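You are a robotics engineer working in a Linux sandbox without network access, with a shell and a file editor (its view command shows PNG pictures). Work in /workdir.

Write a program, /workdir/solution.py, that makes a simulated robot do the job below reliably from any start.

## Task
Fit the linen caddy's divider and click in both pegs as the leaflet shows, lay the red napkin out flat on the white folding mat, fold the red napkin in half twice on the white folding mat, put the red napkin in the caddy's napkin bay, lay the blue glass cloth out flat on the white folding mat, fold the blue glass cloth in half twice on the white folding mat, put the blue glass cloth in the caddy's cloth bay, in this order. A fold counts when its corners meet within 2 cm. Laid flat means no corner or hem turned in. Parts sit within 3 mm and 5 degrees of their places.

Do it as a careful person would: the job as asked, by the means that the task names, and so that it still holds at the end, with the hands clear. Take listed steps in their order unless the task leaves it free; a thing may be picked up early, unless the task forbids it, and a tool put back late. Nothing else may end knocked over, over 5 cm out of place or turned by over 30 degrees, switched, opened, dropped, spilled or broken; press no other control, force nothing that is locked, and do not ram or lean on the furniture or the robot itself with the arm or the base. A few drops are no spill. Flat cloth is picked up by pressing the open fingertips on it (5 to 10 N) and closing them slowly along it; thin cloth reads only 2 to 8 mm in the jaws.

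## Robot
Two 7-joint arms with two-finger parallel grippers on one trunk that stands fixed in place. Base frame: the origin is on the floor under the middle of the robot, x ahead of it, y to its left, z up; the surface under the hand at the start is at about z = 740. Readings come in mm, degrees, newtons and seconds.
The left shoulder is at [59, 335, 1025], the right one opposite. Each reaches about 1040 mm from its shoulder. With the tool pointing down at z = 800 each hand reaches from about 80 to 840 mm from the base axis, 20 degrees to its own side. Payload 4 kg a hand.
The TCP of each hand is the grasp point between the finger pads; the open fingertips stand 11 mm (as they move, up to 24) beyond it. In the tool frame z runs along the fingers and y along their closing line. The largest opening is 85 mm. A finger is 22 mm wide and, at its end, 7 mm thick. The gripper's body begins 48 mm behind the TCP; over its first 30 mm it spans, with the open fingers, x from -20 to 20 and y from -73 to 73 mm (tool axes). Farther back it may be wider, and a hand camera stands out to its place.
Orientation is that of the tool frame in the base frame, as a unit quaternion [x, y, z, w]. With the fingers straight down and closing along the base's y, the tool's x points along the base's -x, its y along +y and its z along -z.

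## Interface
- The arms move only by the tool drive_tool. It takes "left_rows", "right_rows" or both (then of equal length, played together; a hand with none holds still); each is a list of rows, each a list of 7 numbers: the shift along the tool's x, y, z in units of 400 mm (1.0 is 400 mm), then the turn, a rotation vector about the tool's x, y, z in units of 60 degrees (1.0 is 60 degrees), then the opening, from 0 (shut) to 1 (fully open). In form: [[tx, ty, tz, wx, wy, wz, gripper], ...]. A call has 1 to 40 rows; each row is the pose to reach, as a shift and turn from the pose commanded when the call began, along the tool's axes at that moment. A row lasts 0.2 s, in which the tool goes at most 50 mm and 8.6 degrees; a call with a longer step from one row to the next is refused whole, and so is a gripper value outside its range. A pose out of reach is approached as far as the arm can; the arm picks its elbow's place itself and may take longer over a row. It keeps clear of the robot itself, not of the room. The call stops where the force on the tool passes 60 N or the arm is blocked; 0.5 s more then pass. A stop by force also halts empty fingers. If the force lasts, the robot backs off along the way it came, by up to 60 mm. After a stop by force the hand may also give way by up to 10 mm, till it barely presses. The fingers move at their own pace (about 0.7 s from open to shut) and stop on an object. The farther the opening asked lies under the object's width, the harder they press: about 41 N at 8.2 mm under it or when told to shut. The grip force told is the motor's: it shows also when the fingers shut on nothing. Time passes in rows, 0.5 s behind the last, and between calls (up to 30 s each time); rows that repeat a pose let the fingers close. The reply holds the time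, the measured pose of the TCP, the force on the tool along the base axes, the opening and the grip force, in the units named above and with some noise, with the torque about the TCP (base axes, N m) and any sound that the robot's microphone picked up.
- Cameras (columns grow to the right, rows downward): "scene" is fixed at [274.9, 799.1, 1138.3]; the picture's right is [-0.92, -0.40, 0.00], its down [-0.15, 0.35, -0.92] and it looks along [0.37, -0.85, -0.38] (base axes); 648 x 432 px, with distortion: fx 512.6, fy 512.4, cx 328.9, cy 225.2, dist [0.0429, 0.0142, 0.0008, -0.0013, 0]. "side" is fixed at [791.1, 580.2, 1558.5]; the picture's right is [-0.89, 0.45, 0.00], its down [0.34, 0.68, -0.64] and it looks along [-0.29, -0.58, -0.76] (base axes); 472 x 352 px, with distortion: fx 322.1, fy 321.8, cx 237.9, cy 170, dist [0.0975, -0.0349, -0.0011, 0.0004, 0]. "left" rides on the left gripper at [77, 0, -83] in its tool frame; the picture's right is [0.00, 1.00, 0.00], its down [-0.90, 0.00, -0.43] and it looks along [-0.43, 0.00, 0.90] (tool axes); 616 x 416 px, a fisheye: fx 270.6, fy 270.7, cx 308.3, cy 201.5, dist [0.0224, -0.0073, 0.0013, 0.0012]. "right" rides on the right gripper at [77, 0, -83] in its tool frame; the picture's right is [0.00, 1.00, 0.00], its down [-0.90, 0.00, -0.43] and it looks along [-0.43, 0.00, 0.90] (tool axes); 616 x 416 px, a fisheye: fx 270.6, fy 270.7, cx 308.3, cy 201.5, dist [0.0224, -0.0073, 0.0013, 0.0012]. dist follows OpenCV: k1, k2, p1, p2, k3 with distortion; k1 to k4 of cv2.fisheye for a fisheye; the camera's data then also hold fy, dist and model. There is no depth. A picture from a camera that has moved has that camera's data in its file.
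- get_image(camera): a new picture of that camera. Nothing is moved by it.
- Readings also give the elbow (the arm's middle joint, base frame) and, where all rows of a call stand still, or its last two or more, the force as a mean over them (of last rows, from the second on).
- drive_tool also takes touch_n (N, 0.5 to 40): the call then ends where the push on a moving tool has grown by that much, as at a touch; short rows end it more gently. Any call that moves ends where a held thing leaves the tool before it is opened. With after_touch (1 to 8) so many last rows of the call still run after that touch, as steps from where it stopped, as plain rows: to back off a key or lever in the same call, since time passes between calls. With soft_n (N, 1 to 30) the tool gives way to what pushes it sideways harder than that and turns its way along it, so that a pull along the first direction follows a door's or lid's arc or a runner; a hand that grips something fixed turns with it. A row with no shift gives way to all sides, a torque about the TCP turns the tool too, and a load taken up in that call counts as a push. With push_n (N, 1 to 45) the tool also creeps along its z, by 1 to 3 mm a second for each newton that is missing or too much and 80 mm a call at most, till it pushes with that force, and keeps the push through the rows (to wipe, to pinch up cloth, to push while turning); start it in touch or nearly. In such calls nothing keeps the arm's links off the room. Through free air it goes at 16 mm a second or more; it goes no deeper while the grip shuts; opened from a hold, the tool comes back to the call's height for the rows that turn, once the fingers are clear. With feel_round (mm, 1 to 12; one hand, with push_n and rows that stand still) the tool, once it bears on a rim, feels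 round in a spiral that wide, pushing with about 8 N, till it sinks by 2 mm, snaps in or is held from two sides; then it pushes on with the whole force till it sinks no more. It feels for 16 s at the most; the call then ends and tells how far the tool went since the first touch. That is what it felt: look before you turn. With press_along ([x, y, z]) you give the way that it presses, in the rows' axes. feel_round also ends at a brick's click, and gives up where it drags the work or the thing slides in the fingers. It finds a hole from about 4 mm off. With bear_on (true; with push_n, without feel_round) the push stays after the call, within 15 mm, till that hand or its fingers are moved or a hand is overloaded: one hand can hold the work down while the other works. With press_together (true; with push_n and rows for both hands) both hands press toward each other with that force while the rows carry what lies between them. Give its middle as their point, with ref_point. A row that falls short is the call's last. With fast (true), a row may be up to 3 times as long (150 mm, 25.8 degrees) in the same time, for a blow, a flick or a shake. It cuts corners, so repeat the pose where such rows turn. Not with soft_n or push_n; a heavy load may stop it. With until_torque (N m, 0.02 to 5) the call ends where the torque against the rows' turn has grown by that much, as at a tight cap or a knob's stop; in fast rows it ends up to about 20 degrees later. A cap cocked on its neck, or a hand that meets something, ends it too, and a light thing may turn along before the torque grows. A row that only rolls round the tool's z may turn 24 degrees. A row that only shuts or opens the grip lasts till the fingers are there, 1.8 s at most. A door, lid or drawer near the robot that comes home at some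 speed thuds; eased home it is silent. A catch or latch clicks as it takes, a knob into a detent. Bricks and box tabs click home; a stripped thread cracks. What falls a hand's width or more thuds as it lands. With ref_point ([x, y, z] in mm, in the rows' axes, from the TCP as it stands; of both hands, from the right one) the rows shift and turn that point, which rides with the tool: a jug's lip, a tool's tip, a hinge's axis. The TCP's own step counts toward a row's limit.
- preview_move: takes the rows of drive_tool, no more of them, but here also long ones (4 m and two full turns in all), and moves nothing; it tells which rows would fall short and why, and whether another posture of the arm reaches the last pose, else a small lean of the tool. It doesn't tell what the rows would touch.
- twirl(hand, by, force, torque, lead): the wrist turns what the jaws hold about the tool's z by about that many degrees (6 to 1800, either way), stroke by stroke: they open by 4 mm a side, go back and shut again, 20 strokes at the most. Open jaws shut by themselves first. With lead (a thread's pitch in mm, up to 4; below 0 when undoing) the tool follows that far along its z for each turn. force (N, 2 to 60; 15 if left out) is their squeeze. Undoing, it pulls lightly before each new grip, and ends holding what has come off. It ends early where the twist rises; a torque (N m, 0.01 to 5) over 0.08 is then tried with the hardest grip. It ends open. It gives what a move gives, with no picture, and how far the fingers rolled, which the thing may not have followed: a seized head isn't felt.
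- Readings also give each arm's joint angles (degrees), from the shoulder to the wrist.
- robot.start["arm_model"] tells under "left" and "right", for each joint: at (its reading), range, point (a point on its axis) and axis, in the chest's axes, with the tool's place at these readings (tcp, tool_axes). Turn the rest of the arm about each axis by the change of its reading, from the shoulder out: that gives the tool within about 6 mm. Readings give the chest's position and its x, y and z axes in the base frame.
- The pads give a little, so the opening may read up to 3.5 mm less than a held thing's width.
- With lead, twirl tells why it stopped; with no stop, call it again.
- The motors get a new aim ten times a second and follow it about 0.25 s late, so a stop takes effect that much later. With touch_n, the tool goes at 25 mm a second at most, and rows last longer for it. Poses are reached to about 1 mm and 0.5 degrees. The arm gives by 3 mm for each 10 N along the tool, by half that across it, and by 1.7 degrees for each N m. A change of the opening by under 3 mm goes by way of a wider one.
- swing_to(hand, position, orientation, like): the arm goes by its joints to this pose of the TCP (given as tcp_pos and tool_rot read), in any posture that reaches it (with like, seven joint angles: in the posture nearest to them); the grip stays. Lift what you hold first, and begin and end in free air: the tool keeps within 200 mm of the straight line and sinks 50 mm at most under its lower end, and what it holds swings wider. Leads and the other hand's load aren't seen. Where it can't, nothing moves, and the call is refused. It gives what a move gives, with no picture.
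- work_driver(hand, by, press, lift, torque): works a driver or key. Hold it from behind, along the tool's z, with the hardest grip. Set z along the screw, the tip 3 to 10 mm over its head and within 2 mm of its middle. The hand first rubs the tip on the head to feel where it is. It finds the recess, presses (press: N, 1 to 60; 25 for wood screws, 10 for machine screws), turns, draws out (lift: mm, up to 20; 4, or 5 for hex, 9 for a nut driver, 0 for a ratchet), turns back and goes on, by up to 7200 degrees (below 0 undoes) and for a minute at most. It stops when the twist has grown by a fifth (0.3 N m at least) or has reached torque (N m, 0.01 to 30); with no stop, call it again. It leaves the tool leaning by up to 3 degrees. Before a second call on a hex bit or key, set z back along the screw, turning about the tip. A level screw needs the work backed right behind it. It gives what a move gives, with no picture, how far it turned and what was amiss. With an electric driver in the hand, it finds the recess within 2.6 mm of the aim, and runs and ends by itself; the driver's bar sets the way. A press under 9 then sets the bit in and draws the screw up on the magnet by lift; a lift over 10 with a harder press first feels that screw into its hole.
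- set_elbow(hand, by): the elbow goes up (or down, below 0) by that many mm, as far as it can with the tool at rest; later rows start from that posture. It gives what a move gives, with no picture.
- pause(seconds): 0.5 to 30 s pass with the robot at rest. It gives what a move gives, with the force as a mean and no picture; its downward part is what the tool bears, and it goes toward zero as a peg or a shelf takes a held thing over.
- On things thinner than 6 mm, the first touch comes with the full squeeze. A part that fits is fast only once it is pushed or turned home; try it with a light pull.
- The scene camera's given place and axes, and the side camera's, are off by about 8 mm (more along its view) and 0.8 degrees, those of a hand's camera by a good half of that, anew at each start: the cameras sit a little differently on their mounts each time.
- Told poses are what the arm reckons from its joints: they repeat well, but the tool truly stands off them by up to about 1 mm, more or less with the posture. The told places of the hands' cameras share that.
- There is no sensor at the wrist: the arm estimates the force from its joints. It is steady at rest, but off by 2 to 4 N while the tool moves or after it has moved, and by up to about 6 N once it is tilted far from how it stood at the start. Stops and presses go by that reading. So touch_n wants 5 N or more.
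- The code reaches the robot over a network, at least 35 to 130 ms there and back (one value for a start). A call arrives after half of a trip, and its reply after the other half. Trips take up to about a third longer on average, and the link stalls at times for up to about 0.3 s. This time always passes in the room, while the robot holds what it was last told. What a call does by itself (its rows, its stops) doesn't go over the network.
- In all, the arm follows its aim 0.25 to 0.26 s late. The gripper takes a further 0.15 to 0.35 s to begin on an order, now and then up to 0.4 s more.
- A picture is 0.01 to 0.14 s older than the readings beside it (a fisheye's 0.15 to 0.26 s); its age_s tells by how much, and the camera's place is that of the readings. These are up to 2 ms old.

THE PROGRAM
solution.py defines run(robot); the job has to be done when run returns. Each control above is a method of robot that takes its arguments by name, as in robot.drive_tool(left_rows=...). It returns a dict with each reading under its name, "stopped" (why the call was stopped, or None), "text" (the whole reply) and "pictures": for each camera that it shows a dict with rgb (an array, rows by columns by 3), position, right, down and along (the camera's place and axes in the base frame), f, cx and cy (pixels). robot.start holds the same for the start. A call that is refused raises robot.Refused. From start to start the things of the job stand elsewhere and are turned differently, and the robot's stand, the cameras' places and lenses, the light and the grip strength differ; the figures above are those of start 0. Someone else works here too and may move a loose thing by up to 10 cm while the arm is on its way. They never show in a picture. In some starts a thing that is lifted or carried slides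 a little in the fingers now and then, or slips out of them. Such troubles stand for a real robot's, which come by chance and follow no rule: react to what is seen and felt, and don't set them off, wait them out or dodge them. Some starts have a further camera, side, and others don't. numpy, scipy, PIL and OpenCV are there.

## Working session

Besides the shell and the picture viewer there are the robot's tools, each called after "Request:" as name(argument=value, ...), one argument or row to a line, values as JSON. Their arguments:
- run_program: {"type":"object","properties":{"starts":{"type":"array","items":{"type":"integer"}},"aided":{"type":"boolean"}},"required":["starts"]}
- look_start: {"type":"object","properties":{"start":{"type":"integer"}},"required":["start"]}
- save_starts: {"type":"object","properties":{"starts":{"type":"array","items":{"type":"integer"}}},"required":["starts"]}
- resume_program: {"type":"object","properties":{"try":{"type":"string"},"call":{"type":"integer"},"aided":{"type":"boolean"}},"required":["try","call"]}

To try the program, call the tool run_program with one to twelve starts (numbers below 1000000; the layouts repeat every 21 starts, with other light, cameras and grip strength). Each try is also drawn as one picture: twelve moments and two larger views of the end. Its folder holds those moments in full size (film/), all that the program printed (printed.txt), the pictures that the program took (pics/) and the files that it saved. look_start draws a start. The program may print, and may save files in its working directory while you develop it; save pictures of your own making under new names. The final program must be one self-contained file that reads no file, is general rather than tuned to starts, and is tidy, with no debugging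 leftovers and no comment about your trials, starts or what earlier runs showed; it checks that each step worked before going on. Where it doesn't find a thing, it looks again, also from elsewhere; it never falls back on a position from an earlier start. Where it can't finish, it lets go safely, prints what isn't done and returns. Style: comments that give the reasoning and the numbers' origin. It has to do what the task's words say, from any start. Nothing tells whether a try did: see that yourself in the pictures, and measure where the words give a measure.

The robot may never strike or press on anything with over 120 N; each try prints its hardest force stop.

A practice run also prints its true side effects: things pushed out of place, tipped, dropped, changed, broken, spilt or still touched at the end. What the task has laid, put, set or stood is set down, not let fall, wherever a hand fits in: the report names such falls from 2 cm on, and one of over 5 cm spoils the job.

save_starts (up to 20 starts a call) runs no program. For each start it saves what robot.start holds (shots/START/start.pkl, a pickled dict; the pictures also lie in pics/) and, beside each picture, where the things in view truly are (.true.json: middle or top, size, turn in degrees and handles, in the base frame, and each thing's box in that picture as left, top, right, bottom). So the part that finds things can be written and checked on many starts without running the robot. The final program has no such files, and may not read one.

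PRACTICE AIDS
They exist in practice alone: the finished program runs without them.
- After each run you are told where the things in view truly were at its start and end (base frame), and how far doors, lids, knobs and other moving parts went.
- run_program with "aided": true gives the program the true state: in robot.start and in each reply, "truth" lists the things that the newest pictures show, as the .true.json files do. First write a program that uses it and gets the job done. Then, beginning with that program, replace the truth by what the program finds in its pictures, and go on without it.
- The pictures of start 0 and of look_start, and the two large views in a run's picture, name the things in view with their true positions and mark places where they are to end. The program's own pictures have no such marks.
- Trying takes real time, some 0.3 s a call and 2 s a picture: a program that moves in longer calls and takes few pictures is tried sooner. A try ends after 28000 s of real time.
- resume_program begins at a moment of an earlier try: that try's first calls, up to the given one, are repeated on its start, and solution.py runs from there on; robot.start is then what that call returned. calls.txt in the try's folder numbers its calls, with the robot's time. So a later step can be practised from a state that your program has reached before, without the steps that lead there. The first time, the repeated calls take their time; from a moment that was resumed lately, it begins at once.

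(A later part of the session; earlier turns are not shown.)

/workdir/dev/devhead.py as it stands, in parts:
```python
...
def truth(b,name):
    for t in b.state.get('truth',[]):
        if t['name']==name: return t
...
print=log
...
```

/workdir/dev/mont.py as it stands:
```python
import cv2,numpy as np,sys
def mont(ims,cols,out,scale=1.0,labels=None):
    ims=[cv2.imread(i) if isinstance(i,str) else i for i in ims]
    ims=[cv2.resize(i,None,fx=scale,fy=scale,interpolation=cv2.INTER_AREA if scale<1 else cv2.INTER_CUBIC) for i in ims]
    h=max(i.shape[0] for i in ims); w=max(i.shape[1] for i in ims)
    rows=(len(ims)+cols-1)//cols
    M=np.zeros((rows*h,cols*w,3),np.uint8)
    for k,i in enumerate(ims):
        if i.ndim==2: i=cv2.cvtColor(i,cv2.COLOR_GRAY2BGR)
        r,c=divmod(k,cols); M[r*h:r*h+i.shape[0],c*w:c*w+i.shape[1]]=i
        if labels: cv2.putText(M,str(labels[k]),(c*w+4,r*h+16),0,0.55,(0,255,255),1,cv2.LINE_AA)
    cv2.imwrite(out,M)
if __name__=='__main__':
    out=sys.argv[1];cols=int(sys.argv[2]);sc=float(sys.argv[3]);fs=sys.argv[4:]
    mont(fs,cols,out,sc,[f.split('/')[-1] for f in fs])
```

```bash
cd /workdir; cat src/10_geometry.py src/20_motion.py src/30_eyes.py
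```

```text
import itertools

import numpy as np
import cv2
from scipy import ndimage, optimize
from scipy.spatial.transform import Rotation

HANDS = ('left', 'right')
UP = np.array([0.0, 0.0, 1.0])


# ---------------------------------------------------------------- geometry

def unit(v):
    v = np.asarray(v, float)
    return v / (np.linalg.norm(v, axis=-1, keepdims=True) + 1e-12)


def heading(degrees):
    """Level unit vector; 0 is straight ahead, 90 is the robot's left."""
    return np.array([np.cos(np.radians(degrees)), np.sin(np.radians(degrees)), 0.0])


def bearing(v):
    return float(np.degrees(np.arctan2(v[1], v[0])))


def wrap(degrees, period=360.0):
    return (degrees + period / 2) % period - period / 2


def at(point, z):
    return np.array([point[0], point[1], z], float)


def turn(axis, degrees):
    return Rotation.from_rotvec(unit(axis) * np.radians(degrees)).as_matrix()


def tool(yaw, lean=0.0):
    """Tool axes with the fingers down and the camera on the side `yaw`.

    `lean` swings the fingertips toward that side. It turns about the closing line, so both
    fingertips stay at one height."""
    return turn(UP, yaw) @ turn([0, 1, 0], -lean) @ np.diag([1.0, -1.0, -1.0])


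def leaning(yaw, lean):
    """Like tool(), with the fingertips swung along a level vector whose length is in degrees."""
    return Rotation.from_rotvec(np.radians(np.cross(lean, UP))).as_matrix() @ tool(yaw)


def yaw_and_lean(axes):
    """The inverse of leaning()."""
    level = at(axes[:, 2], 0)
    lean = unit(level) * np.degrees(np.arctan2(np.linalg.norm(level), -axes[2, 2]))
    return bearing(Rotation.from_rotvec(np.radians(np.cross(UP, lean))).apply(axes[:, 0])), lean


def project(cam, points):
    """Pixels at which a camera shows points of the base frame."""
    d = np.asarray(points, float) - cam['position']
    x, y, z = d @ cam['right'], d @ cam['down'], d @ cam['along']
    k = cam['dist']
    if cam['model'] == 'fisheye':
        r = np.hypot(x, y) + 1e-9
        t = np.arctan2(r, z)
        t2 = t * t
        s = t * (1 + t2 * (k[0] + t2 * (k[1] + t2 * (k[2] + t2 * k[3])))) / r
        u, v = x * s, y * s
    else:
        z = np.maximum(z, 1e-3)
        x, y = np.clip(x / z, -2, 2), np.clip(y / z, -2, 2)
        r2 = x * x + y * y
        s = 1 + r2 * (k[0] + r2 * (k[1] + r2 * k[4]))
        u = x * s + 2 * k[2] * x * y + k[3] * (r2 + 2 * x * x)
        v = y * s + k[2] * (r2 + 2 * y * y) + 2 * k[3] * x * y
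    return np.stack([cam['f'] * u + cam['cx'], cam['fy'] * v + cam['cy']], -1)


def rays(cam, pixels):
    """Unit directions in the base frame along which pixels look."""
    pixels = np.asarray(pixels, float)
    flat = pixels.reshape(-1, 2)
    x, y = (flat[:, 0] - cam['cx']) / cam['f'], (flat[:, 1] - cam['cy']) / cam['fy']
    k = cam['dist']
    if cam['model'] == 'fisheye':
        r = np.hypot(x, y) + 1e-12
        t = r
        for _ in range(6):
            t2 = t * t
            t = r / (1 + t2 * (k[0] + t2 * (k[1] + t2 * (k[2] + t2 * k[3]))))
        d = np.stack([np.sin(t) * x / r, np.sin(t) * y / r, np.cos(t)], -1)
    else:
        q = cv2.undistortPoints(np.stack([x, y], -1)[:, None], np.eye(3), np.array(k, float))[:, 0]
        d = unit(np.c_[q, np.ones(len(q))])
    return (d @ np.array([cam['right'], cam['down'], cam['along']])).reshape(*pixels.shape[:-1], 3)


def on_level(cam, pixels, z):
    """Where pixels meet the level plane at height z."""
    d = rays(cam, pixels)
    return cam['position'] + d * ((z - cam['position'][2]) / np.minimum(d[..., 2], -1e-3))[..., None]


# ---------------------------------------------------------------- arms

class ArmModel:
    """The joint chain of robot.start['arm_model'], used to judge reach and to name postures."""

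    def __init__(self, model, chest, chest_axes):
        axes = np.array(chest_axes, float).T
        self.points = np.array(model['point']) @ axes.T + chest
        self.axes = unit(np.array(model['axis']) @ axes.T)
        self.rest = np.array(model['at'], float)
        self.limits = np.array(model['range'], float)
        self.tcp = axes @ model['tcp'] + chest
        self.tool = axes @ np.array(model['tool_axes']).T
        self.shoulder = at(self.points[0], self.points[1][2])
        self.upper = np.linalg.norm(self.points[3] - self.points[1])
        self.fore = np.linalg.norm(self.points[5] - self.points[3])
        self.hand = np.linalg.norm(self.tcp - self.points[5])

    def forward(self, angles):
        """Tool place, tool axes and Jacobian (mm and radians) at these joint angles."""
        rot, shift, points, axes = np.eye(3), np.zeros(3), [], []
        steps = Rotation.from_rotvec(self.axes * np.radians(angles - self.rest)[:, None]).as_matrix()
        for point, axis, step in zip(self.points, self.axes, steps):
            points.append(rot @ point + shift)
            axes.append(rot @ axis)
            shift = shift + rot @ (point - step @ point)
            rot = rot @ step
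        tcp = rot @ self.tcp + shift
        return tcp, rot @ self.tool, np.r_[np.cross(axes, tcp - np.array(points)).T, np.array(axes).T]

    def posture(self, place, axes):
        """Elbow-up joint angles for a pose: the posture with the most room to every joint limit."""
        way = bearing(place - self.hand * axes[:, 2] - self.shoulder)
        angles = np.array([way * self.axes[0][2], 40.0, 0.0, 80.0, 0.0, 50.0, 0.0])
        weight = np.array([1, 1, 1, 300, 300, 300.0])
        for _ in range(60):
            tcp, rot, jacobian = self.forward(angles)
            miss = np.r_[place - tcp, Rotation.from_matrix(axes @ rot.T).as_rotvec()] * weight
            if np.linalg.norm(miss) < 0.5:
                break
            jacobian = jacobian * weight[:, None]
            jacobian[:, 2] = 0  # the upper arm doesn't roll, which keeps the elbow on top
            step = np.degrees(jacobian.T @ np.linalg.solve(jacobian @ jacobian.T + 400 * np.eye(6), miss))
            angles = np.clip(angles + step * min(1, 25 / np.abs(step).max()), *self.limits.T)
        return angles

    def slack(self, place, axes):
        """How comfortably a pose is reached, in mm (a degree counts as 3 mm); below 0 it isn't."""
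        to_wrist = place - self.hand * axes[:, 2] - self.shoulder
        span = np.linalg.norm(to_wrist)
        stretch = self.upper + self.fore - 10 - span
        cramp = span - 265  # the elbow's limit of 145 degrees leaves 245 mm
        if min(stretch, cramp) < 0:
            return min(stretch, cramp)
        line = to_wrist / span
        along = (self.upper ** 2 - self.fore ** 2 + span ** 2) / (2 * span)
        elbow = along * line + np.sqrt(self.upper ** 2 - along ** 2) * unit(UP - line[2] * line)
        forearm = unit(to_wrist - elbow)
        bend = np.degrees(np.arccos(np.clip(forearm @ axes[:, 2], -1, 1)))
        hinge = unit(np.cross(axes[:, 2], forearm))
        roll = np.degrees(np.arccos(np.clip(hinge @ axes[:, 1], -1, 1)))
        twist = np.degrees(np.arccos(np.clip(hinge @ unit(np.cross(line, UP)), -1, 1)))
        # A straight wrist is singular, and the two roll joints end at 175 degrees.
        return min(stretch, cramp, 3 * (112 - bend), 3 * (bend - 12), 3 * (155 - roll), 3 * (120 - twist))

    def outward(self, place):
        return unit(at(np.asarray(place) - self.shoulder, 0))

    def unwound(self, yaw, place):
        """A yaw as the last joint has to reach it: its dead zone is with the camera toward the shoulder."""
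        way = bearing(self.outward(place))
        return way + wrap(yaw - way)

    def easy(self, point, yaw, ahead=0.0, liked=0.0):
        """The pose nearest to upright that brings the spot `ahead` of the TCP to a point with room to spare."""
        def pose(lean):
            axes = leaning(yaw, lean * self.outward(point))
            return point - ahead * axes[:, 2], axes
        return pose(max(np.arange(-45, 66, 3.0), key=lambda a: min(self.slack(*pose(a)), 25) - 0.1 * abs(a - liked)))


class Robot:
    """The robot's controls in terms of poses in the base frame; openings are in mm."""

    FULL = 85.0

    def __init__(self, robot):
        self.api = robot
        self.state = dict(robot.start)
        chest = np.array(self.state['chest position'], float)
        self.arm = {h: ArmModel(self.state['arm_model'][h], chest, self.state['chest axes']) for h in HANDS}
        self.asked = {h: min(self.FULL, self.opening(h)) for h in HANDS}

    def place(self, hand):
        return np.array(self.state[hand + '_tcp_pos'], float)

    def axes(self, hand):
        return Rotation.from_quat(self.state[hand + '_tool_rot']).as_matrix()

    def opening(self, hand):
        return float(self.state[hand + '_opening'])

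    def force(self, hand):
        return np.array(self.state[hand + '_contact_force'], float)

    def note(self, reply):
        self.state.update(reply)
        return reply

    def pause(self, seconds):
        return self.note(self.api.pause(seconds=seconds))

    def picture(self, camera):
        return self.note(self.api.get_image(camera=camera))['pictures'][camera]

    def drive(self, paths, **options):
        """Play lists of (place, axes, opening), one row each, for one hand or both together."""
        count = max(len(path) for path in paths.values())
        rows = {}
        for hand, path in paths.items():
            place, axes = self.place(hand), self.axes(hand)
            rows[hand + '_rows'] = [
                [*(axes.T @ (p - place) / 400).tolist(),
                 *(np.degrees(Rotation.from_matrix(axes.T @ r).as_rotvec()) / 60).tolist(),
                 float(np.clip(width / self.FULL, 0, 1))] for p, r, width in (list(path) + [path[-1]] * count)[:count]]
            self.asked[hand] = path[-1][2]
        reply = self.note(self.api.drive_tool(**rows, **options))
        reply['short'] = any('out of reach' in key for key in reply)
        if reply['short']: print('SHORT', [v for k, v in reply.items() if 'out of reach' in k])  #DEV
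        return reply

    def between(self, hand, start, goal, count):
        """Rows from one pose to the next; the yaw goes the way round that the last joint allows."""
        (yaw0, lean0), (yaw1, lean1) = yaw_and_lean(start[1]), yaw_and_lean(goal[1])
        if abs(wrap(yaw1 - yaw0)) < 30:
            yaw1 = yaw0 + wrap(yaw1 - yaw0)
        else:
            yaw0, yaw1 = self.arm[hand].unwound(yaw0, start[0]), self.arm[hand].unwound(yaw1, goal[0])
        return [(start[0] + (goal[0] - start[0]) * s, leaning(yaw0 + (yaw1 - yaw0) * s, lean0 + (lean1 - lean0) * s),
                 goal[2]) for s in np.arange(1, count + 1) / count]

    @staticmethod
    def longest_row(start, rows, step):
        """The longest of these rows as a share of what a row may be (8.6 degrees, less a margin)."""
        return max(max(np.linalg.norm(b[0] - a[0]) / step, np.degrees(Rotation.from_matrix(a[1].T @ b[1]).magnitude()) / 8.2)
                   for a, b in zip([start] + rows, rows))

    def go(self, ways, step=45.0, rest=0, **options):
        """Move through waypoints (place, axes, opening) on straight lines; None keeps a value.

        Two hands pass their waypoints together. `rest` rows stand still at the end."""
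        now = {h: (self.place(h), self.axes(h), self.asked[h]) for h in ways}
        legs = []
        for leg in zip(*ways.values()):
            now = {h: tuple(old if new is None else new for old, new in zip(now[h], point))
                   for h, point in zip(ways, leg)}
            legs.append(now)
        while True:
            now = first = {h: (self.place(h), self.axes(h), self.asked[h]) for h in ways}
            rows = []
            for index, goals in enumerate(legs):
                count = 1
                while True:
                    part = {h: self.between(h, now[h], goals[h], count) for h in ways}
                    excess = max(self.longest_row(now[h], part[h], step) for h in ways)
                    if excess <= 1:
                        break
                    count = int(np.ceil(count * excess))
                rows += [(index, {h: part[h][k] for h in ways}) for k in range(count)]
                now = goals
            rows += rows[-1:] * rest
            # A call has 40 rows at most, and a turn vector is unique only below 180 degrees.
            count = next((k for k, (_, row) in enumerate(rows[:40]) if any(
                Rotation.from_matrix(first[h][1].T @ row[h][1]).magnitude() > np.radians(170) for h in ways)), 40)
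            reply = self.drive({h: [row[h] for _, row in rows[:count]] for h in ways}, **options)
            if count >= len(rows) or reply['stopped'] or reply['short']:
                return reply
            legs = legs[rows[count][0]:]

    def move(self, hand, place=None, axes=None, opening=None, **options):
        place = None if place is None else np.asarray(place, float)
        return self.go({hand: [(place, axes, opening)]}, **options)

    def swing(self, hand, place, axes):
        """Go by the joints into the elbow-up posture; False if the robot finds no way."""
        try:
            self.note(self.api.swing_to(hand=hand, position=[float(v) for v in place],
                                        orientation=Rotation.from_matrix(axes).as_quat().tolist(),
                                        like=self.arm[hand].posture(np.asarray(place, float), axes).tolist()))
        except self.api.Refused as e:
            print('swing refused', e)  #DEV
            return False
        return True



# ---------------------------------------------------------------- pictures

TABLE = 740.0  # height of the work surface, as the robot's description gives it


def camera_axes(cam):
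    return np.array([cam['right'], cam['down'], cam['along']], float).T


def remounted(cam, error):
    """A picture's camera after a shift (mm) and a turn (degrees) in its own axes."""
    axes = camera_axes(cam)
    turned = axes @ Rotation.from_rotvec(np.radians(error[3:])).as_matrix()
    return dict(cam, position=cam['position'] + axes @ error[:3],
                right=turned[:, 0], down=turned[:, 1], along=turned[:, 2])


def free_pixels(cam, place, axes, opening):
    """The pixels of a hand's picture that lie inside the lens circle and show no gripper."""
    rows, columns = np.indices(cam['rgb'].shape[:2])
    free = (np.hypot(columns - cam['cx'], rows - cam['cy']) < 1.08 * cam['f']).astype(np.uint8)
    # Cross-sections (half width, inner y, outer y, z) of a finger and of the body, 2 mm too large.
    gap, tip = opening / 2, 26 - 13 * (opening / Robot.FULL) ** 3
    pad = [(13, gap - 2, gap + 10, tip), (14, gap - 2, gap + 12, tip - 40)]
    links = [(21, gap - 4, gap + 28, tip - 38), (22, 0, 76, -62)]
    body = [(39, 0, 48, -62), (42, 0, 76, -85)]
    for side in (1, -1):
        for part in (pad, links, body):
            ends = np.array([[(x, side * y, z) for x in (-half, half) for y in np.linspace(inner, outer, 5)]
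                             for half, inner, outer, z in part])
            points = np.concatenate([ends[0] + (ends[1] - ends[0]) * s for s in np.linspace(0, 1, 5)])
            cv2.fillConvexPoly(free, cv2.convexHull(project(cam, points @ axes.T + place).astype(np.int32)), 0)
    return free


class TopView:
    """A picture redrawn as seen from straight above, true to scale on the level z."""

    def __init__(self, cam, centre, half, z, scale=1.0):
        self.cam, self.scale, self.z = cam, scale, z
        self.origin = np.array(centre[:2], float) - half
        steps = np.arange(0, 2 * half, scale)
        self.grid = np.stack(np.meshgrid(self.origin[0] + steps, self.origin[1] + steps, [z], indexing='ij'), -1)[:, :, 0]
        pixels = project(cam, self.grid).astype(np.float32)
        self.rgb = cv2.remap(cam['rgb'], pixels, None, cv2.INTER_LINEAR)
        self.seen = cv2.remap(cam['free'], pixels, None, cv2.INTER_NEAREST) > 0

    def points(self, cells):
        """Base-frame points of cells given as OpenCV gives them (column, row)."""
        flat = self.origin + np.asarray(cells, float)[..., ::-1] * self.scale
        return np.concatenate([flat, np.full_like(flat[..., :1], self.z)], -1)

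    def sample(self, values, points):
        cells = (np.asarray(points, float)[..., :2] - self.origin) / self.scale
        return ndimage.map_coordinates(values.astype(np.float32), np.moveaxis(cells, -1, 0), order=1, mode='nearest')


def mount_error(pictures, centre):
    """How a hand camera sits off its told place, from pictures of one scene out of several poses.

    The rays to a feature from two poses must meet. Returns the error and its standard deviation."""
    sift, found = cv2.SIFT_create(contrastThreshold=0.012), []
    for cam in pictures:
        view = TopView(cam, centre, 450, TABLE + 10, 1.2)
        marks, looks = sift.detectAndCompute(cv2.cvtColor(view.rgb, cv2.COLOR_RGB2GRAY),
                                             ndimage.binary_erosion(view.seen, iterations=8).astype(np.uint8))
        if len(marks) > 1:
            found.append((cam, view.points([mark.pt for mark in marks]), looks))
    pairs = []
    for (one, here, looks), (other, there, others) in itertools.combinations(found, 2):
        # Things on the table are under 60 mm high, so a true match is never far off in the top view.
        nearby = (np.linalg.norm(here[:, None] - there, axis=2) < 45).astype(np.uint8)
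        matches = [m[0] for m in cv2.BFMatcher().knnMatch(looks, others, k=2, mask=nearby)
                   if len(m) == 2 and m[0].distance < min(0.75 * m[1].distance, 250)]
        if matches:
            pairs.append((one, project(one, here[[m.queryIdx for m in matches]]),
                          other, project(other, there[[m.trainIdx for m in matches]])))

    def misses(error):
        """By how many pixels each pair of rays fails to meet."""
        out = [np.zeros(0)]
        for one, here, other, there in pairs:
            one, other = remounted(one, error), remounted(other, error)
            a, b, base = rays(one, here), rays(other, there), unit(other['position'] - one['position'])
            out.append(one['f'] * np.cross(a, b) @ base / np.sqrt((np.cross(base, a) ** 2 + np.cross(base, b) ** 2).sum(1)))
        return np.concatenate(out)

    usual = np.array([4, 4, 7, 0.4, 0.4, 0.4])  # the description's figures for a hand camera
    error = np.zeros(6)
    for limit in (10, 4, 2, 1.2):
        good = np.abs(misses(error)) < limit
        fit = optimize.least_squares(lambda e: np.r_[misses(e)[good] / 0.4, e / usual], error, loss='soft_l1')
        error = fit.x
    print('pairs', good.sum(), len(good), misses(error)[good].std().round(2))  #DEV
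    return error, np.sqrt(np.diag(np.linalg.pinv(fit.jac.T @ fit.jac)))
```

```bash
cd /workdir; cat dev/devhead.py dev/mk.sh dev/x.sh dev/last.sh; cat dev/prim3.py; cat dev/e20.py; cat dev/cal.py dev/fing.py dev/truths.py
```

```text
# ---- dev helpers
import time, os, sys, json, pickle
np.set_printoptions(precision=1, suppress=True, linewidth=200)
def show(b,h,tag=''):
    s=b.state; print(tag,h,'t',s['time_s'],'p',s[h+'_tcp_pos'],'F',s[h+'_contact_force'],'o',s[h+'_opening'],'gf',s[h+'_grasp_force'],'q',np.round(s[h+'_joint angles']).astype(int).tolist(), ('STOP '+s['stopped'][:90]) if s['stopped'] else '')
def truth(b,name):
    for t in b.state.get('truth',[]):
        if t['name']==name: return t
def T(b,N,tag=''):
    t=truth(b,N); print(tag,'t=%.1f'%b.state['time_s'],t and (np.array(t['own_corners']).astype(int).tolist(),t['lies_open'],t['top_z']))
def loadpic(f):
    c={k:(np.array(v) if isinstance(v,list) else v) for k,v in json.load(open(f.replace('.png','.json'))).items()}
    c['rgb']=cv2.imread(f)[...,::-1].copy(); return c
def ortho(c,x0,x1,y0,y1,z,res=1.0):
    xs=np.arange(x1,x0,-res); ys=np.arange(y1,y0,-res); X,Y=np.meshgrid(xs,ys,indexing='ij')
    uv=project(c,np.stack([X,Y,np.full_like(X,z)],-1)).astype(np.float32)
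    return cv2.remap(c['rgb'],uv[...,0],uv[...,1],cv2.INTER_CUBIC)
_logf=None
def log(*a):
    global _logf
    if _logf is None: _logf=open('log.txt','w')
    _logf.write(' '.join(str(x) for x in a)+'\n'); _logf.flush()
_print=print
print=log
def tool_of(c):
    F=camera_axes(c); M=np.array([[0,1,0],[-.9,0,-.43],[-.43,0,.9]]).T; M/=np.linalg.norm(M,axis=0); R=F@np.linalg.inv(M); return c['position']-R@[77,0,-83],R
def loadhand(f,err=None,g=85):
    c=loadpic(f); p,R=tool_of(c)
    if err is not None: c=remounted(c,err)
    c['free']=free_pixels(c,p,R,g); return c
_mounts={}
def tool_at(c,s,h):
    if (s,h) not in _mounts:
        st=pickle.load(open('/workdir/shots/%d/start.pkl'%s,'rb')); c0=st['pictures'][h]; R=Rotation.from_quat(st[h+'_tool_rot']).as_matrix()
        _mounts[s,h]=(R.T@(np.array(c0['position'])-st[h+'_tcp_pos']),R.T@camera_axes(c0),st[h+'_opening'])
    t,M,g=_mounts[s,h]; R=Rotation.from_matrix(camera_axes(c)@np.linalg.inv(M)).as_matrix(); return c['position']-R@t,R,g
#!/bin/bash
# mk.sh experiment.py -> solution.py (library + dev helpers + experiment); also dev/lib.py
cd /workdir
cat src/[1-8]*.py dev/devhead.py > dev/lib.py
[ -n "$1" ] && cat dev/lib.py "$1" > solution.py && python3 -m py_compile solution.py
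exit 0
#!/bin/bash
cd /workdir; cat dev/prim.py dev/prim2.py dev/prim3.py "$1" > /tmp/e.py; dev/mk.sh /tmp/e.py
#!/bin/bash
# last.sh [cols] [scale] : log and montage of the newest run
cd /workdir; d=$(ls -dt runs/*/ | head -1); echo $d; cat $d/log.txt; wc -l < $d/calls.txt
python3 dev/mont.py view/a.png ${1:-3} ${2:-0.85} $(ls $d/pics/*.png | grep -v /000_)
def press_close(b,P,w,n=10,push=7,z=742,shift=None):
    """P: hand->(point,yaw). both hands at once"""
    Q={}
    for h,(p,yaw) in P.items():
        l=lean_for(b,h,at(p,z+24),yaw); R=tool(yaw,l); Q[h]=(at(p,z)-tipoff(R,l),R); print(h,'lean',l)
    b.go({h:[(q+UP*50,R,w),(q+UP*14,R,w),(q+UP*4,R,w)] for h,(q,R) in Q.items()},rest=1)
    t0=b.state['time_s']
    sh=shift or {h:np.zeros(3) for h in P}
    gs=[w]*3+list(np.linspace(w,0,n+1))[1:]+[0]
    b.drive({h:[(b.place(h)+[0.3*(i%2),0,0]+sh[h]*(w-g)/2,b.axes(h),g) for i,g in enumerate(gs)] for h in P},push_n=push)
    for h in P: show(b,h,'pinch dt %.1f'%(b.state['time_s']-t0))
def arc(b,A,B,yaws,H,z0=742,zend=752,n=8):
    legs=[]
    for s in np.linspace(0,1,n+1)[1:]:
        z=z0+H*np.sin(np.pi*s)**0.8+(zend-z0)*s if s<1 else zend
        legs.append({h:ez(b,h,at(A[h]+(B[h]-A[h])*s,z),yaws[h][0]+(yaws[h][1]-yaws[h][0])*s) for h in A})
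    return {h:[l[h] for l in legs] for h in A}
def hem_pinch(b,P,w=44,out=8,tilt=6,n=11,push=7,z=742,keep=1.0):
    """P: hand->(edge point, inward unit, yaw). outer finger `out` outside the edge"""
    Q={}
    for h,(p,u,yaw) in P.items():
        c=at(p,z)+u*(w/2-out); l=lean_for(b,h,at(c,z+24),yaw); R=turn(np.cross(u,UP),tilt)@tool(yaw,l); Q[h]=(c-tipoff(R,l),R)
    b.go({h:[(q+UP*50,R,w),(q+UP*14,R,w),(q+UP*5,R,w)] for h,(q,R) in Q.items()},rest=1)
    t0=b.state['time_s']
    gs=[w]*3+list(np.linspace(w,0,n+1))[1:]+[0]
    b.drive({h:[(b.place(h)+[0.3*(i%2),0,0]+keep*P[h][1]*(w-g)/2,b.axes(h),g) for i,g in enumerate(gs)] for h in P},push_n=push)
    for h in P: show(b,h,'pinch dt %.1f'%(b.state['time_s']-t0))
def hem_pinch2(b,P,w=44,out=8,tilt=6,n=11,push=7,z=742,keep=1.0):
    """P: hand->(edge point, inward unit, yaw, lean)"""
    Q={}
    for h,(p,u,yaw,l) in P.items():
        c=at(p,z)+u*(w/2-out); R=turn(np.cross(u,UP),tilt)@tool(yaw,l); Q[h]=(c-tipoff(R,l),R); print(h,'slack',b.arm[h].slack(*Q[h]))
    b.go({h:[(q+UP*70,R,w),(q+UP*14,R,w),(q+UP*5,R,w)] for h,(q,R) in Q.items()},rest=1)
    t0=b.state['time_s']
    gs=[w]*3+list(np.linspace(w,0,n+1))[1:]+[0]
    b.drive({h:[(b.place(h)+[0.3*(i%2),0,0]+keep*P[h][1]*(w-g)/2,b.axes(h),g) for i,g in enumerate(gs)] for h in P},push_n=push)
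    for h in P: show(b,h,'pinch dt %.1f'%(b.state['time_s']-t0))
def arc2(b,B,H,zend,n=8):
    A=tips(b); legs=[]
    for s in np.linspace(0,1,n+1)[1:]:
        z=742+H*np.sin(np.pi*s)**0.8+(zend-742)*s if s<1 else zend
        legs.append({h:(at(A[h]+(B[h]-A[h])*s,z)-22*b.axes(h)[:,2],None,None) for h in B})
    return {h:[l[h] for l in legs] for h in B}
def carry_over(b,B,H,zend,pitch,n=8,wipe=32,g=20,zw=None):
    A=tips(b); legs=[]; U={h:unit(at(B[h]-A[h],0)) for h in B}; R0={h:b.axes(h) for h in B}
    for s in np.linspace(0,1,n+1)[1:]:
        z=742+H*np.sin(np.pi*s)**0.8+(zend-742)*s if s<1 else zend
        leg={}
        for h in B:
            R=turn(np.cross(UP,U[h]),pitch[h]*s)@R0[h]; leg[h]=(at(A[h]+(B[h]-A[h])*s,z)-22*R[:,2],R,None)
        legs.append(leg)
    b.go({h:[l[h] for l in legs] for h in B},step=25,rest=1); T(b,b.N,'over')
    for h in B: show(b,h)
    b.picture('left')
    P={h:b.place(h) for h in B}; R={h:b.axes(h) for h in B}
    b.drive({h:[(P[h]+U[h]*k*g/8,R[h],g) for k in (0,1,2,3,4,4)] for h in B}); T(b,b.N,'open')
    b.go({h:[(P[h]+U[h]*(g/2+wipe),None,None),(P[h]+U[h]*(g/2+wipe)+UP*50,None,None)] for h in B},step=12); T(b,b.N,'wiped')
    for h in B: show(b,h)
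def fold2(b,m,S=28,w=44,out=8,d=36,lean=14,far_to_near=True,pitch=15,tilt=6):
    N=b.N; t=truth(b,N); q=np.array(t['corners'],float); q[:,2]=742; c=q.mean(0)
    g=lambda sx,sy: max(q,key=lambda p:(p-c)@[sx,sy,0])
    s=1 if far_to_near else -1
    al,ar,bl,br=g(s,1),g(s,-1),g(-s,1),g(-s,-1); u=unit(bl+br-al-ar); e=unit(al-ar); e2=unit(bl-br); a=bearing(-s*u)
    b.go({'left':[(at(al+[0,60,0],900),tool(a+90,-lean),None)],'right':[(at(ar-[0,60,0],900),tool(a-90,-lean),None)]})
    hem_pinch2(b,{'left':(al-S*e,u,a+90,-lean),'right':(ar+S*e,u,a-90,-lean)},w=w,out=out,tilt=tilt); T(b,N); b.picture('scene')
    carry_over(b,{'left':bl-S*e2-d*u,'right':br+S*e2-d*u},110,758,{h:pitch+tilt for h in HANDS})
def run(robot):
    b=Robot(robot); t0=time.time()
    C={'left':np.array([480,200,1010.]),'right':np.array([480,-230,1010.])}
    for h in HANDS:
        if not b.swing(h,C[h],tool(0,15)): print('no swing',h)
    for yaw,lean in ((80,40),(-80,40),(0,15)):
        b.go({h:[(C[h],tool(yaw,lean),85)] for h in HANDS},rest=1)
        for h in HANDS: b.picture(h)
    json.dump(b.state['truth'],open('truth.json','w'))
    m=np.array(truth(b,'white folding mat')['top']); d=truth(b,'caddy divider') or [t for t in robot.start['truth'] if t['name']=='caddy divider'][0]; d=np.array(d['centre'])
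    b.go({'left':[(m+[20,370,170],tool(0,15),None)],'right':[(at(d+[-130,0,0],900),tool(0,40),None)]},rest=1); b.picture('left'); b.picture('right')
    b.go({'left':[(np.array([400,420,1050.]),tool(0,15),None)],'right':[(at(d+[-70,-20,0],880),tool(90,40),None)]},rest=1); b.picture('right')
    b.go({'right':[(m+[39,288,90],tool(90,35),None)]},rest=1); b.picture('right')
    print(time.time()-t0, b.state['time_s'])
import sys,glob; sys.path.insert(0,'/workdir/dev')
import lib; from lib import *
print=lib.print=lib._print
from truths import truth as TT
np.set_printoptions(precision=2)
E={}
for s in (1,5,11,14,15,16):
    for h in HANDS:
        fs=sorted(glob.glob('runs/024_start%d/pics/0*_%s.png'%(s,h)))
        cs=[loadhand(f) for f in fs]; t=time.time(); c=[480,200 if h=='left' else -230]
        e,sd=mount_error(cs[:4],c); print(s,h,e,sd,round(time.time()-t,1)); E[s,h]=e
        print('   nostart',*mount_error(cs[1:4],c))
        print('   all',*mount_error(cs,c))
pickle.dump(E,open('dev/err024.pkl','wb'))
c=loadhand(fs[3],e); o=c['rgb'][...,::-1].copy(); o[c['free']==0,1]=120
c=loadhand('runs/022_start2/pics/112_left.png',None,6); o2=c['rgb'][...,::-1].copy(); o2[c['free']==0,1]=120
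cv2.imwrite('view/a.png',np.hstack([o,o2]))
import sys,glob; sys.path.insert(0,'/workdir/dev')
import lib; from lib import *
print=lib.print=lib._print
np.set_printoptions(precision=2)
E=pickle.load(open('dev/err024.pkl','rb'))
def tipshift(light,c,p,R,g,side,G):
    X,Y,Z=G
    rim=np.array([(X,g/2+Y+6,Z),(X,g/2+Y,Z),(-X,g/2+Y,Z),(-X,g/2+Y,Z-22)])*[1,side,1]
    pts=np.concatenate([a+(b-a)*np.linspace(.2,.8,6)[:,None] for a,b in zip(rim,rim[1:])])
    d=np.repeat(unit(np.diff(rim,axis=0)),6,0)
    u=project(c,pts@R.T+p); t=unit(project(c,(pts+d)@R.T+p)-u); n=side*np.c_[-t[:,1],t[:,0]]
    best=np.zeros(2)
    for span,step in ((30,1),(1.5,.1)):
        sh=best+np.stack(np.meshgrid(*[np.arange(-span,span+step,step)]*2),-1).reshape(-1,1,2)
        f=lambda q: ndimage.map_coordinates(light,np.moveaxis(q[...,::-1],-1,0),order=1)
        o,i=f(u+sh+n),f(u+sh-n); sc=(o-i).mean(1); best=sh[sc.argmax(),0]
    return best,sc.max()
out=[]
for (s,h),e in E.items():
    fs=sorted(glob.glob('runs/024_start%d/pics/0*_%s.png'%(s,h)))[:4]; cs=[loadpic(f) for f in fs]; c0=cs[-1]; p,R,g=tool_at(c0,s,h); c=remounted(c0,e)
    light=ndimage.gaussian_filter(np.max([k['rgb'].mean(2) for k in cs],0),0.7)
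    a,b=[tipshift(light,c,p,R,g,side,(11,0,11)) for side in (-1,1)]
    print(s,h,lib._mounts[s,h][0],g,a[0],b[0],round(a[1]),round(b[1])); out.append(np.r_[a[0],b[0]])
o=np.array(out); q=np.c_[(o[:,0]+o[:,2])/2,o[:,2]-o[:,0],(o[:,1]+o[:,3])/2,o[:,3]-o[:,1]]; print('lateral,spread,vertical,roll',q.mean(0),q.std(0))
import json,glob,pickle
def truth(s):
    T={}
    for f in glob.glob(f'/workdir/shots/{s}/pics/*.true.json'):
        for t in json.load(open(f))['things']: T[t['name']]=t
    return T
if __name__=='__main__':
  for s in range(40):
    T=truth(s); d=pickle.load(open(f'/workdir/shots/{s}/start.pkl','rb'))
    print('==',s,d['left_tcp_pos'],d['right_tcp_pos'],d['pictures']['scene']['position'],d['pictures']['side']['position'], d['chest position'])
    if s>24: continue
    for n,t in sorted(T.items()):
        print('   ',n,t.get('centre',t.get('top')),t.get('size',''),t.get('yaw',''),t.get('tilt',''),t.get('lies_open',''),t.get('top_z',''))
```

```bash
cd /workdir; cat dev/prim.py dev/prim2.py dev/e15.py dev/e18.py; nproc; free -g
```

```text
def lean_for(b,h,p,yaw,leans=(0,10,-10,20,-20,30,-30,40,-40,50,-50),need=15):
    best=max(leans,key=lambda l:min(b.arm[h].slack(p,tool(yaw,l)),need)-abs(l)*0.01)
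    return best
def tipoff(R,lean): return 23*R[:,2]-np.clip(lean/8,-1,1)*8*R[:,0]
def pinch(b,items,z=742,w=40,push=7,n=3):
    """items: hand->(point,yaw)"""
    P={}
    for h,(p,yaw) in items.items():
        l=lean_for(b,h,at(p,z+24),yaw); R=tool(yaw,l); P[h]=(at(p,z)-tipoff(R,l),R)
    b.go({h:[(p+UP*60,R,w),(p+UP*9,R,w)] for h,(p,R) in P.items()})
    for h,(p,R) in P.items():
        b.move(h,p-UP*10,R,step=4,touch_n=6); show(b,h,'touch')
        p0,R0=b.place(h),b.axes(h)
        b.drive({h:[(p0+[0.3*(i%2),0,0],R0,g) for i,g in enumerate(list(np.linspace(w,0,n+1))[1:]+[0])]},push_n=push); show(b,h,'pinched')
def home(b):
    for h,s in (('left',1),('right',-1)): b.swing(h,np.array([480,s*260,1030.]),tool(0,25))
def corners(b,N): return np.array(truth(b,N)['own_corners'])
M18=np.array([498.,-35,742])
def resumed(robot):
    robot.start.setdefault('arm_model',pickle.load(open('/workdir/shots/18/start.pkl','rb'))['arm_model'])
    b=Robot(robot)
    for h in HANDS:
        if b.opening(h)<15: b.asked[h]=0
    return b
def pair(c,gap,z,Rl,Rr): return {'left':(at(c+[0,gap/2,0],z),Rl,None),'right':(at(c-[0,gap/2,0],z),Rr,None)}
def both(*legs): return {h:[l[h] for l in legs] for h in HANDS}
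def tips(b): return {h:b.place(h)+22*b.axes(h)[:,2] for h in HANDS}
def cmask(c,kind,m,res=1.5,z=743):
    x0,x1,y0,y1=m[0]-200,m[0]+260,m[1]-560,m[1]+200
    o=cv2.GaussianBlur(ortho(c,x0,x1,y0,y1,z,res),(0,0),0.8).astype(float)+4
    r,g,bl=o[...,0],o[...,1],o[...,2]
    k=(r>1.55*g)&(g<1.25*bl) if kind=='red' else (bl>1.35*r)
    k=cv2.morphologyEx(k.astype(np.uint8),cv2.MORPH_CLOSE,cv2.getStructuringElement(2,(9,9)))
    lab,n=ndimage.label(k); k=ndimage.binary_fill_holes(lab==1+np.argmax(np.bincount(lab.ravel())[1:]))
    i,j=np.nonzero(k); return np.c_[x1-i*res,y1-j*res]
def exposed(pts,c,res=1.5):
    out=[]
    for p in c:
        d=np.linalg.norm(pts-p[:2],axis=1); near=pts[d<40]
        f=len(near)*res*res/(np.pi*1600); u=unit(near.mean(0)-p[:2]) if len(near) else np.array([1.,0])
        out.append((f,bearing(u)))
    return out
def best_yaw(b,h,p,yaws):
    return max(yaws,key=lambda y:min(b.arm[h].slack(at(p,766),tool(y,lean_for(b,h,at(p,766),y))),15)-abs(wrap(y))*0.01)
def ez(b,h,tip,yaw,g=None,liked=0): return (*b.arm[h].easy(np.array(tip,float),yaw,22,liked),g)
def yawof(b,h): return yaw_and_lean(b.axes(h))[0]
def pick_yaw(b,h,p,close,spread=0):
    ys=[wrap(close+s+d) for s in (90,-90) for d in np.linspace(-spread,spread,5)]
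    out=bearing(b.arm[h].outward(p))
    def sc(y):
        l=lean_for(b,h,at(p,766),y); return min(b.arm[h].slack(at(p,766),tool(y,l)),15)-abs(l)*0.2-abs(wrap(y-out))*0.03-abs(wrap(y-90-close,180))*0.1
    return max(ys,key=sc)
def stretch(b,c,z,yaws,g0,gmax):
    def at_gap(g): return {h:[ez(b,h,at(c+[0,s*g/2,0],z),yaws[h])] for h,s in (('left',1),('right',-1))}
    b.go(at_gap(g0),rest=2); T(b,b.N,'lifted')
    g=g0; f0=b.force('right')[1]-b.force('left')[1]
    while g<gmax:
        g+=12; b.go(at_gap(g),rest=0); f=(b.force('right')[1]-b.force('left')[1]-f0)/2
        if f>3: break
    t=tips(b); print('gap',g,'f %.1f'%f,np.linalg.norm(t['left']-t['right']).round()); T(b,b.N,'stretched')
    return g-max(0,f)*1.2
def lay2(b,c,g,yaws,way,x0,x1,hang):
    def leg(x,z): return {h:ez(b,h,np.array([x,c[1]+s*g/2,z]),yaws[h]) for h,s in (('left',1),('right',-1))}
    b.go(both(leg(x0,742+hang+15),leg(x0+way*70,742+hang-35),leg(x1-way*45,800),leg(x1,756)),step=35); T(b,b.N,'laid')
def release(b,hs):
    b.go({h:[(None,None,30)]*2+[(b.place(h)+UP*50,None,30)] for h in hs})
def look(b,m,tag):
    b.go({'left':[(np.array([430,330,1030.]),tool(0,15),85)],'right':[(at(m+[-40,-40,0],1010),tool(0,12),85)]},rest=1); c=b.picture('right'); T(b,b.N,'LOOK'+tag); return c
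def pinch2(b,h,p,yaw,w,n,pre=3,push=7,z=742,end=0,lean=None,jig=0.3):
    l=lean_for(b,h,at(p,z+24),yaw) if lean is None else lean; R=tool(yaw,l); q=at(p,z)-tipoff(R,l)
    b.go({h:[(q+UP*40,R,w),(q+UP*9,R,w)]})
    b.move(h,q-UP*10,R,step=4,touch_n=6); z0=b.place(h)[2]; t0=b.state['time_s']
    p0,R0=b.place(h),b.axes(h)
    b.drive({h:[(p0+[jig*(i%2),0,0],R0,g) for i,g in enumerate([w]*pre+list(np.linspace(w,end,n+1))[1:]+[end])]},push_n=push)
    return 'z %.1f->%.1f dt %.1f F %.1f o %.1f gf %.0f'%(z0,b.place(h)[2],b.state['time_s']-t0,b.force(h)[2],b.opening(h),b.state[h+'_grasp_force'])
def pair_pick(b,pl,ul,pr,ur,w=34,n=10,ins=15):
    y={}; P={'left':pl+heading(ul)*ins,'right':pr+heading(ur)*ins}; fin={}
    for h,u,o in (('left',ul,'right'),('right',ur,'left')):
        y[h]=pick_yaw(b,h,P[h],u); to=bearing(P[o]-P[h]); s=-90 if h=='left' else 90
        fin[h]=s if abs(wrap(y[h]-to))<90 else -s
        z=742 if abs(P[h][1]-M18[1])<175 and abs(P[h][0]-M18[0])<172 else 740
        print(h,y[h],fin[h],pinch2(b,h,P[h],y[h],w,n,0,z=z))
    return fin
def run(robot):
    t0=time.time()
    b=resumed(robot); b.N=N='blue glass cloth'; m=M18
    cs=corners(b,N); T(b,N)
    ex=unit(at(cs[0]+cs[1]-cs[2]-cs[3],0)); ey=np.cross(UP,ex); a=bearing(ex); S=45
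    b.move('right',[620,-200,950])
    hem_pinch2(b,{'right':(cs[1]-S*ex,ey,a,0),'left':(cs[2]+S*ex,ey,a,10)},w=38,out=6,tilt=3); T(b,N); cs=corners(b,N)
    carry_over(b,{'right':cs[0]-S*ex-35*ey,'left':cs[3]+S*ex-35*ey},95,751,{h:18 for h in HANDS})
    b.move('left',b.place('left')+[0,100,100]); look(b,m+[-20,90,0],'a'); b.picture('scene')
    b.go({'right':[(np.array([520,-150,1000.]),tool(-90,-14),None)]})
    fold2(b,m); b.move('left',b.place('left')+[0,100,100]); look(b,m+[-80,90,0],'a'); b.picture('scene')
    t=truth(b,N); print(t); print(time.time()-t0)
def run(robot):
    t0=time.time()
    b=resumed(robot); b.N=N='blue glass cloth'; m=M18
    u=heading(-5); e=np.cross(UP,u); bay=np.array([636,253,744.]); a=-5; L=14
    pl=np.array([338,100,742.]); pr=np.array([325,14,742.])
    b.go({'left':[(at(pl+[0,60,0],900),tool(a+90,-L),None)],'right':[(at(pr-[0,60,0],900),tool(a-90,-L),None)]})
    hem_pinch2(b,{'left':(pl,u,a+90,-L),'right':(pr,u,a-90,-L)},w=48,out=8,tilt=6); T(b,N); b.picture('left')
    P=tips(b); gap=np.linalg.norm(P['left']-P['right']); c0=(P['left']+P['right'])/2; print(gap)
    def leg(c,z,pitch=0,lr=L,a=0):
        out={}
        for h,s,l in (('left',1,L),('right',-1,lr)):
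            R=turn([0,1,0],-pitch)@tool(a+s*90,-l); out[h]=(at(c+s*heading(a+90)*gap/2,z)-22*R[:,2],R,None)
        return out
    b.go(both(leg(c0+u*20,792,a=a),leg(c0+u*40,850),leg(c0+u*40,930)),step=25,rest=2); T(b,N,'hang'); b.picture('scene')
    way=np.array([-1.,0,0])
    b.go(both(leg(bay-way*45,930,15,25)),step=30,rest=2); T(b,N,'above'); b.picture('scene')
    b.go(both(leg(bay-way*50,744+120,15,25),leg(bay,744+88,15,25),leg(bay+way*32,744+40,15,25),leg(bay+way*36,744+16,15,25)),step=15,rest=1); T(b,N,'down'); show(b,'left'); show(b,'right'); b.picture('scene'); b.picture('left')
    P={h:b.place(h) for h in HANDS}; g=22
    b.drive({h:[(P[h]+way*k*g/8,b.axes(h),g) for k in (0,1,2,3,4,4)] for h in HANDS}); T(b,N,'open')
    b.go({h:[(P[h]+way*30+UP*2,None,None),(P[h]+way*30+UP*70,None,None)] for h in HANDS},step=12)
    b.go({'left':[(at(bay+[-40,0,0],950),tool(0,12),85)],'right':[(np.array([450,-100,950.]),None,None)]},rest=1); T(b,N,'end'); b.picture('left'); b.picture('scene'); print(truth(b,N)); print(time.time()-t0)
2
               total        used        free      shared  buff/cache   available
Mem:               3           0           3           0           0           3
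Swap:              0           0           0
```

```bash
cd /workdir; ls runs/024_start1/pics/*.png runs/023_start0/pics/*.png | xargs -n1 basename | tr '\n' ' '; python3 dev/mont.py view/a.png 3 0.95 $(ls runs/024_start1/pics/*.png | grep -v /000_); python3 -c "
import json; 
for t in json.load(open('runs/024_start1/truth.json')): print({k:v for k,v in t.items() if k!='box'})"
```

```text
000_left.png 000_right.png 000_scene.png 000_side.png 005_left.png 006_right.png 009_right.png 012_right.png 014_right.png 018_right.png 022_left.png 025_left.png 027_left.png 029_left.png 032_left.png 034_left.png 000_left.png 000_right.png 000_scene.png 000_side.png 006_left.png 007_right.png 010_left.png 011_right.png 013_left.png 014_right.png 017_left.png 018_right.png 020_right.png 023_right.png {'name': 'caddy divider', 'centre': [625.0, -135.0, 779.0], 'size': [188.0, 4.0, 50.0], 'yaw': -90.0, 'tilt': 0, 'foot_top_z': [754.0, 804.0]}
{'name': 'red marker peg', 'centre': [500.0, -258.0, 756.0], 'size': [22.0, 22.0, 28.0], 'yaw': -87.0, 'tilt': 0, 'foot_top_z': [742.0, 770.0]}
{'name': 'blue marker peg', 'centre': [430.0, -168.0, 756.0], 'size': [22.0, 22.0, 28.0], 'yaw': 79.0, 'tilt': 0, 'foot_top_z': [742.0, 770.0]}
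{'name': 'red napkin', 'centre': [348.0, -428.0, 759.0], 'corners': [[280.0, -500.0, 758.0], [387.0, -504.0, 741.0], [422.0, -401.0, 759.0], [291.0, -333.0, 744.0]], 'top_z': 813.0, 'own_corners': [[370.0, -440.0, 741.0], [273.0, -348.0, 741.0], [267.0, -392.0, 741.0], [342.0, -476.0, 741.0]], 'lies_open': 0.25}
{'name': 'white folding mat', 'top': [398.0, -135.0, 742.0], 'size': [350.0, 344.0], 'yaw': 90.0}
{'name': "caddy's napkin bay", 'top': [339.0, 153.0, 744.0], 'size': [184.0, 184.0], 'yaw': 90.0}
{'name': 'blue glass cloth', 'centre': [491.0, -562.0, 762.0], 'corners': [[399.0, -593.0, 751.0], [472.0, -637.0, 745.0], [558.0, -561.0, 741.0], [493.0, -468.0, 750.0]], 'top_z': 821.0, 'own_corners': [[421.0, -561.0, 743.0], [461.0, -624.0, 741.0], [543.0, -614.0, 741.0], [477.0, -540.0, 741.0]], 'lies_open': 0.23}
{'name': "caddy's cloth bay", 'top': [535.0, 153.0, 744.0], 'size': [184.0, 184.0], 'yaw': 90.0}
{'name': 'linen caddy', 'centre': [437.0, 166.0, 760.0], 'size': [392.0, 223.0, 40.0], 'yaw': 0.0, 'tilt': 0, 'foot_top_z': [740.0, 780.0]}
{'name': 'parts holder', 'centre': [608.0, -135.0, 754.0], 'size': [200.0, 60.0, 28.0], 'yaw': -90.0, 'tilt': 0, 'foot_top_z': [740.0, 768.0]}
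{'name': 'test strip case', 'centre': [464.0, 445.0, 748.0], 'size': [76.0, 44.0, 16.0], 'yaw': 5.0, 'tilt': 0, 'foot_top_z': [740.0, 756.0]}
{'name': 'descaler carton', 'centre': [339.0, 440.0, 749.0], 'size': [85.0, 50.0, 18.0], 'yaw': -4.0, 'tilt': 0, 'foot_top_z': [740.0, 758.0]}
{'name': 'leaflet', 'centre': [778.0, -20.0, 873.0], 'size': [420.0, 193.0, 265.0], 'yaw': -98.0, 'tilt': 0, 'foot_top_z': [740.0, 1005.0]}
```

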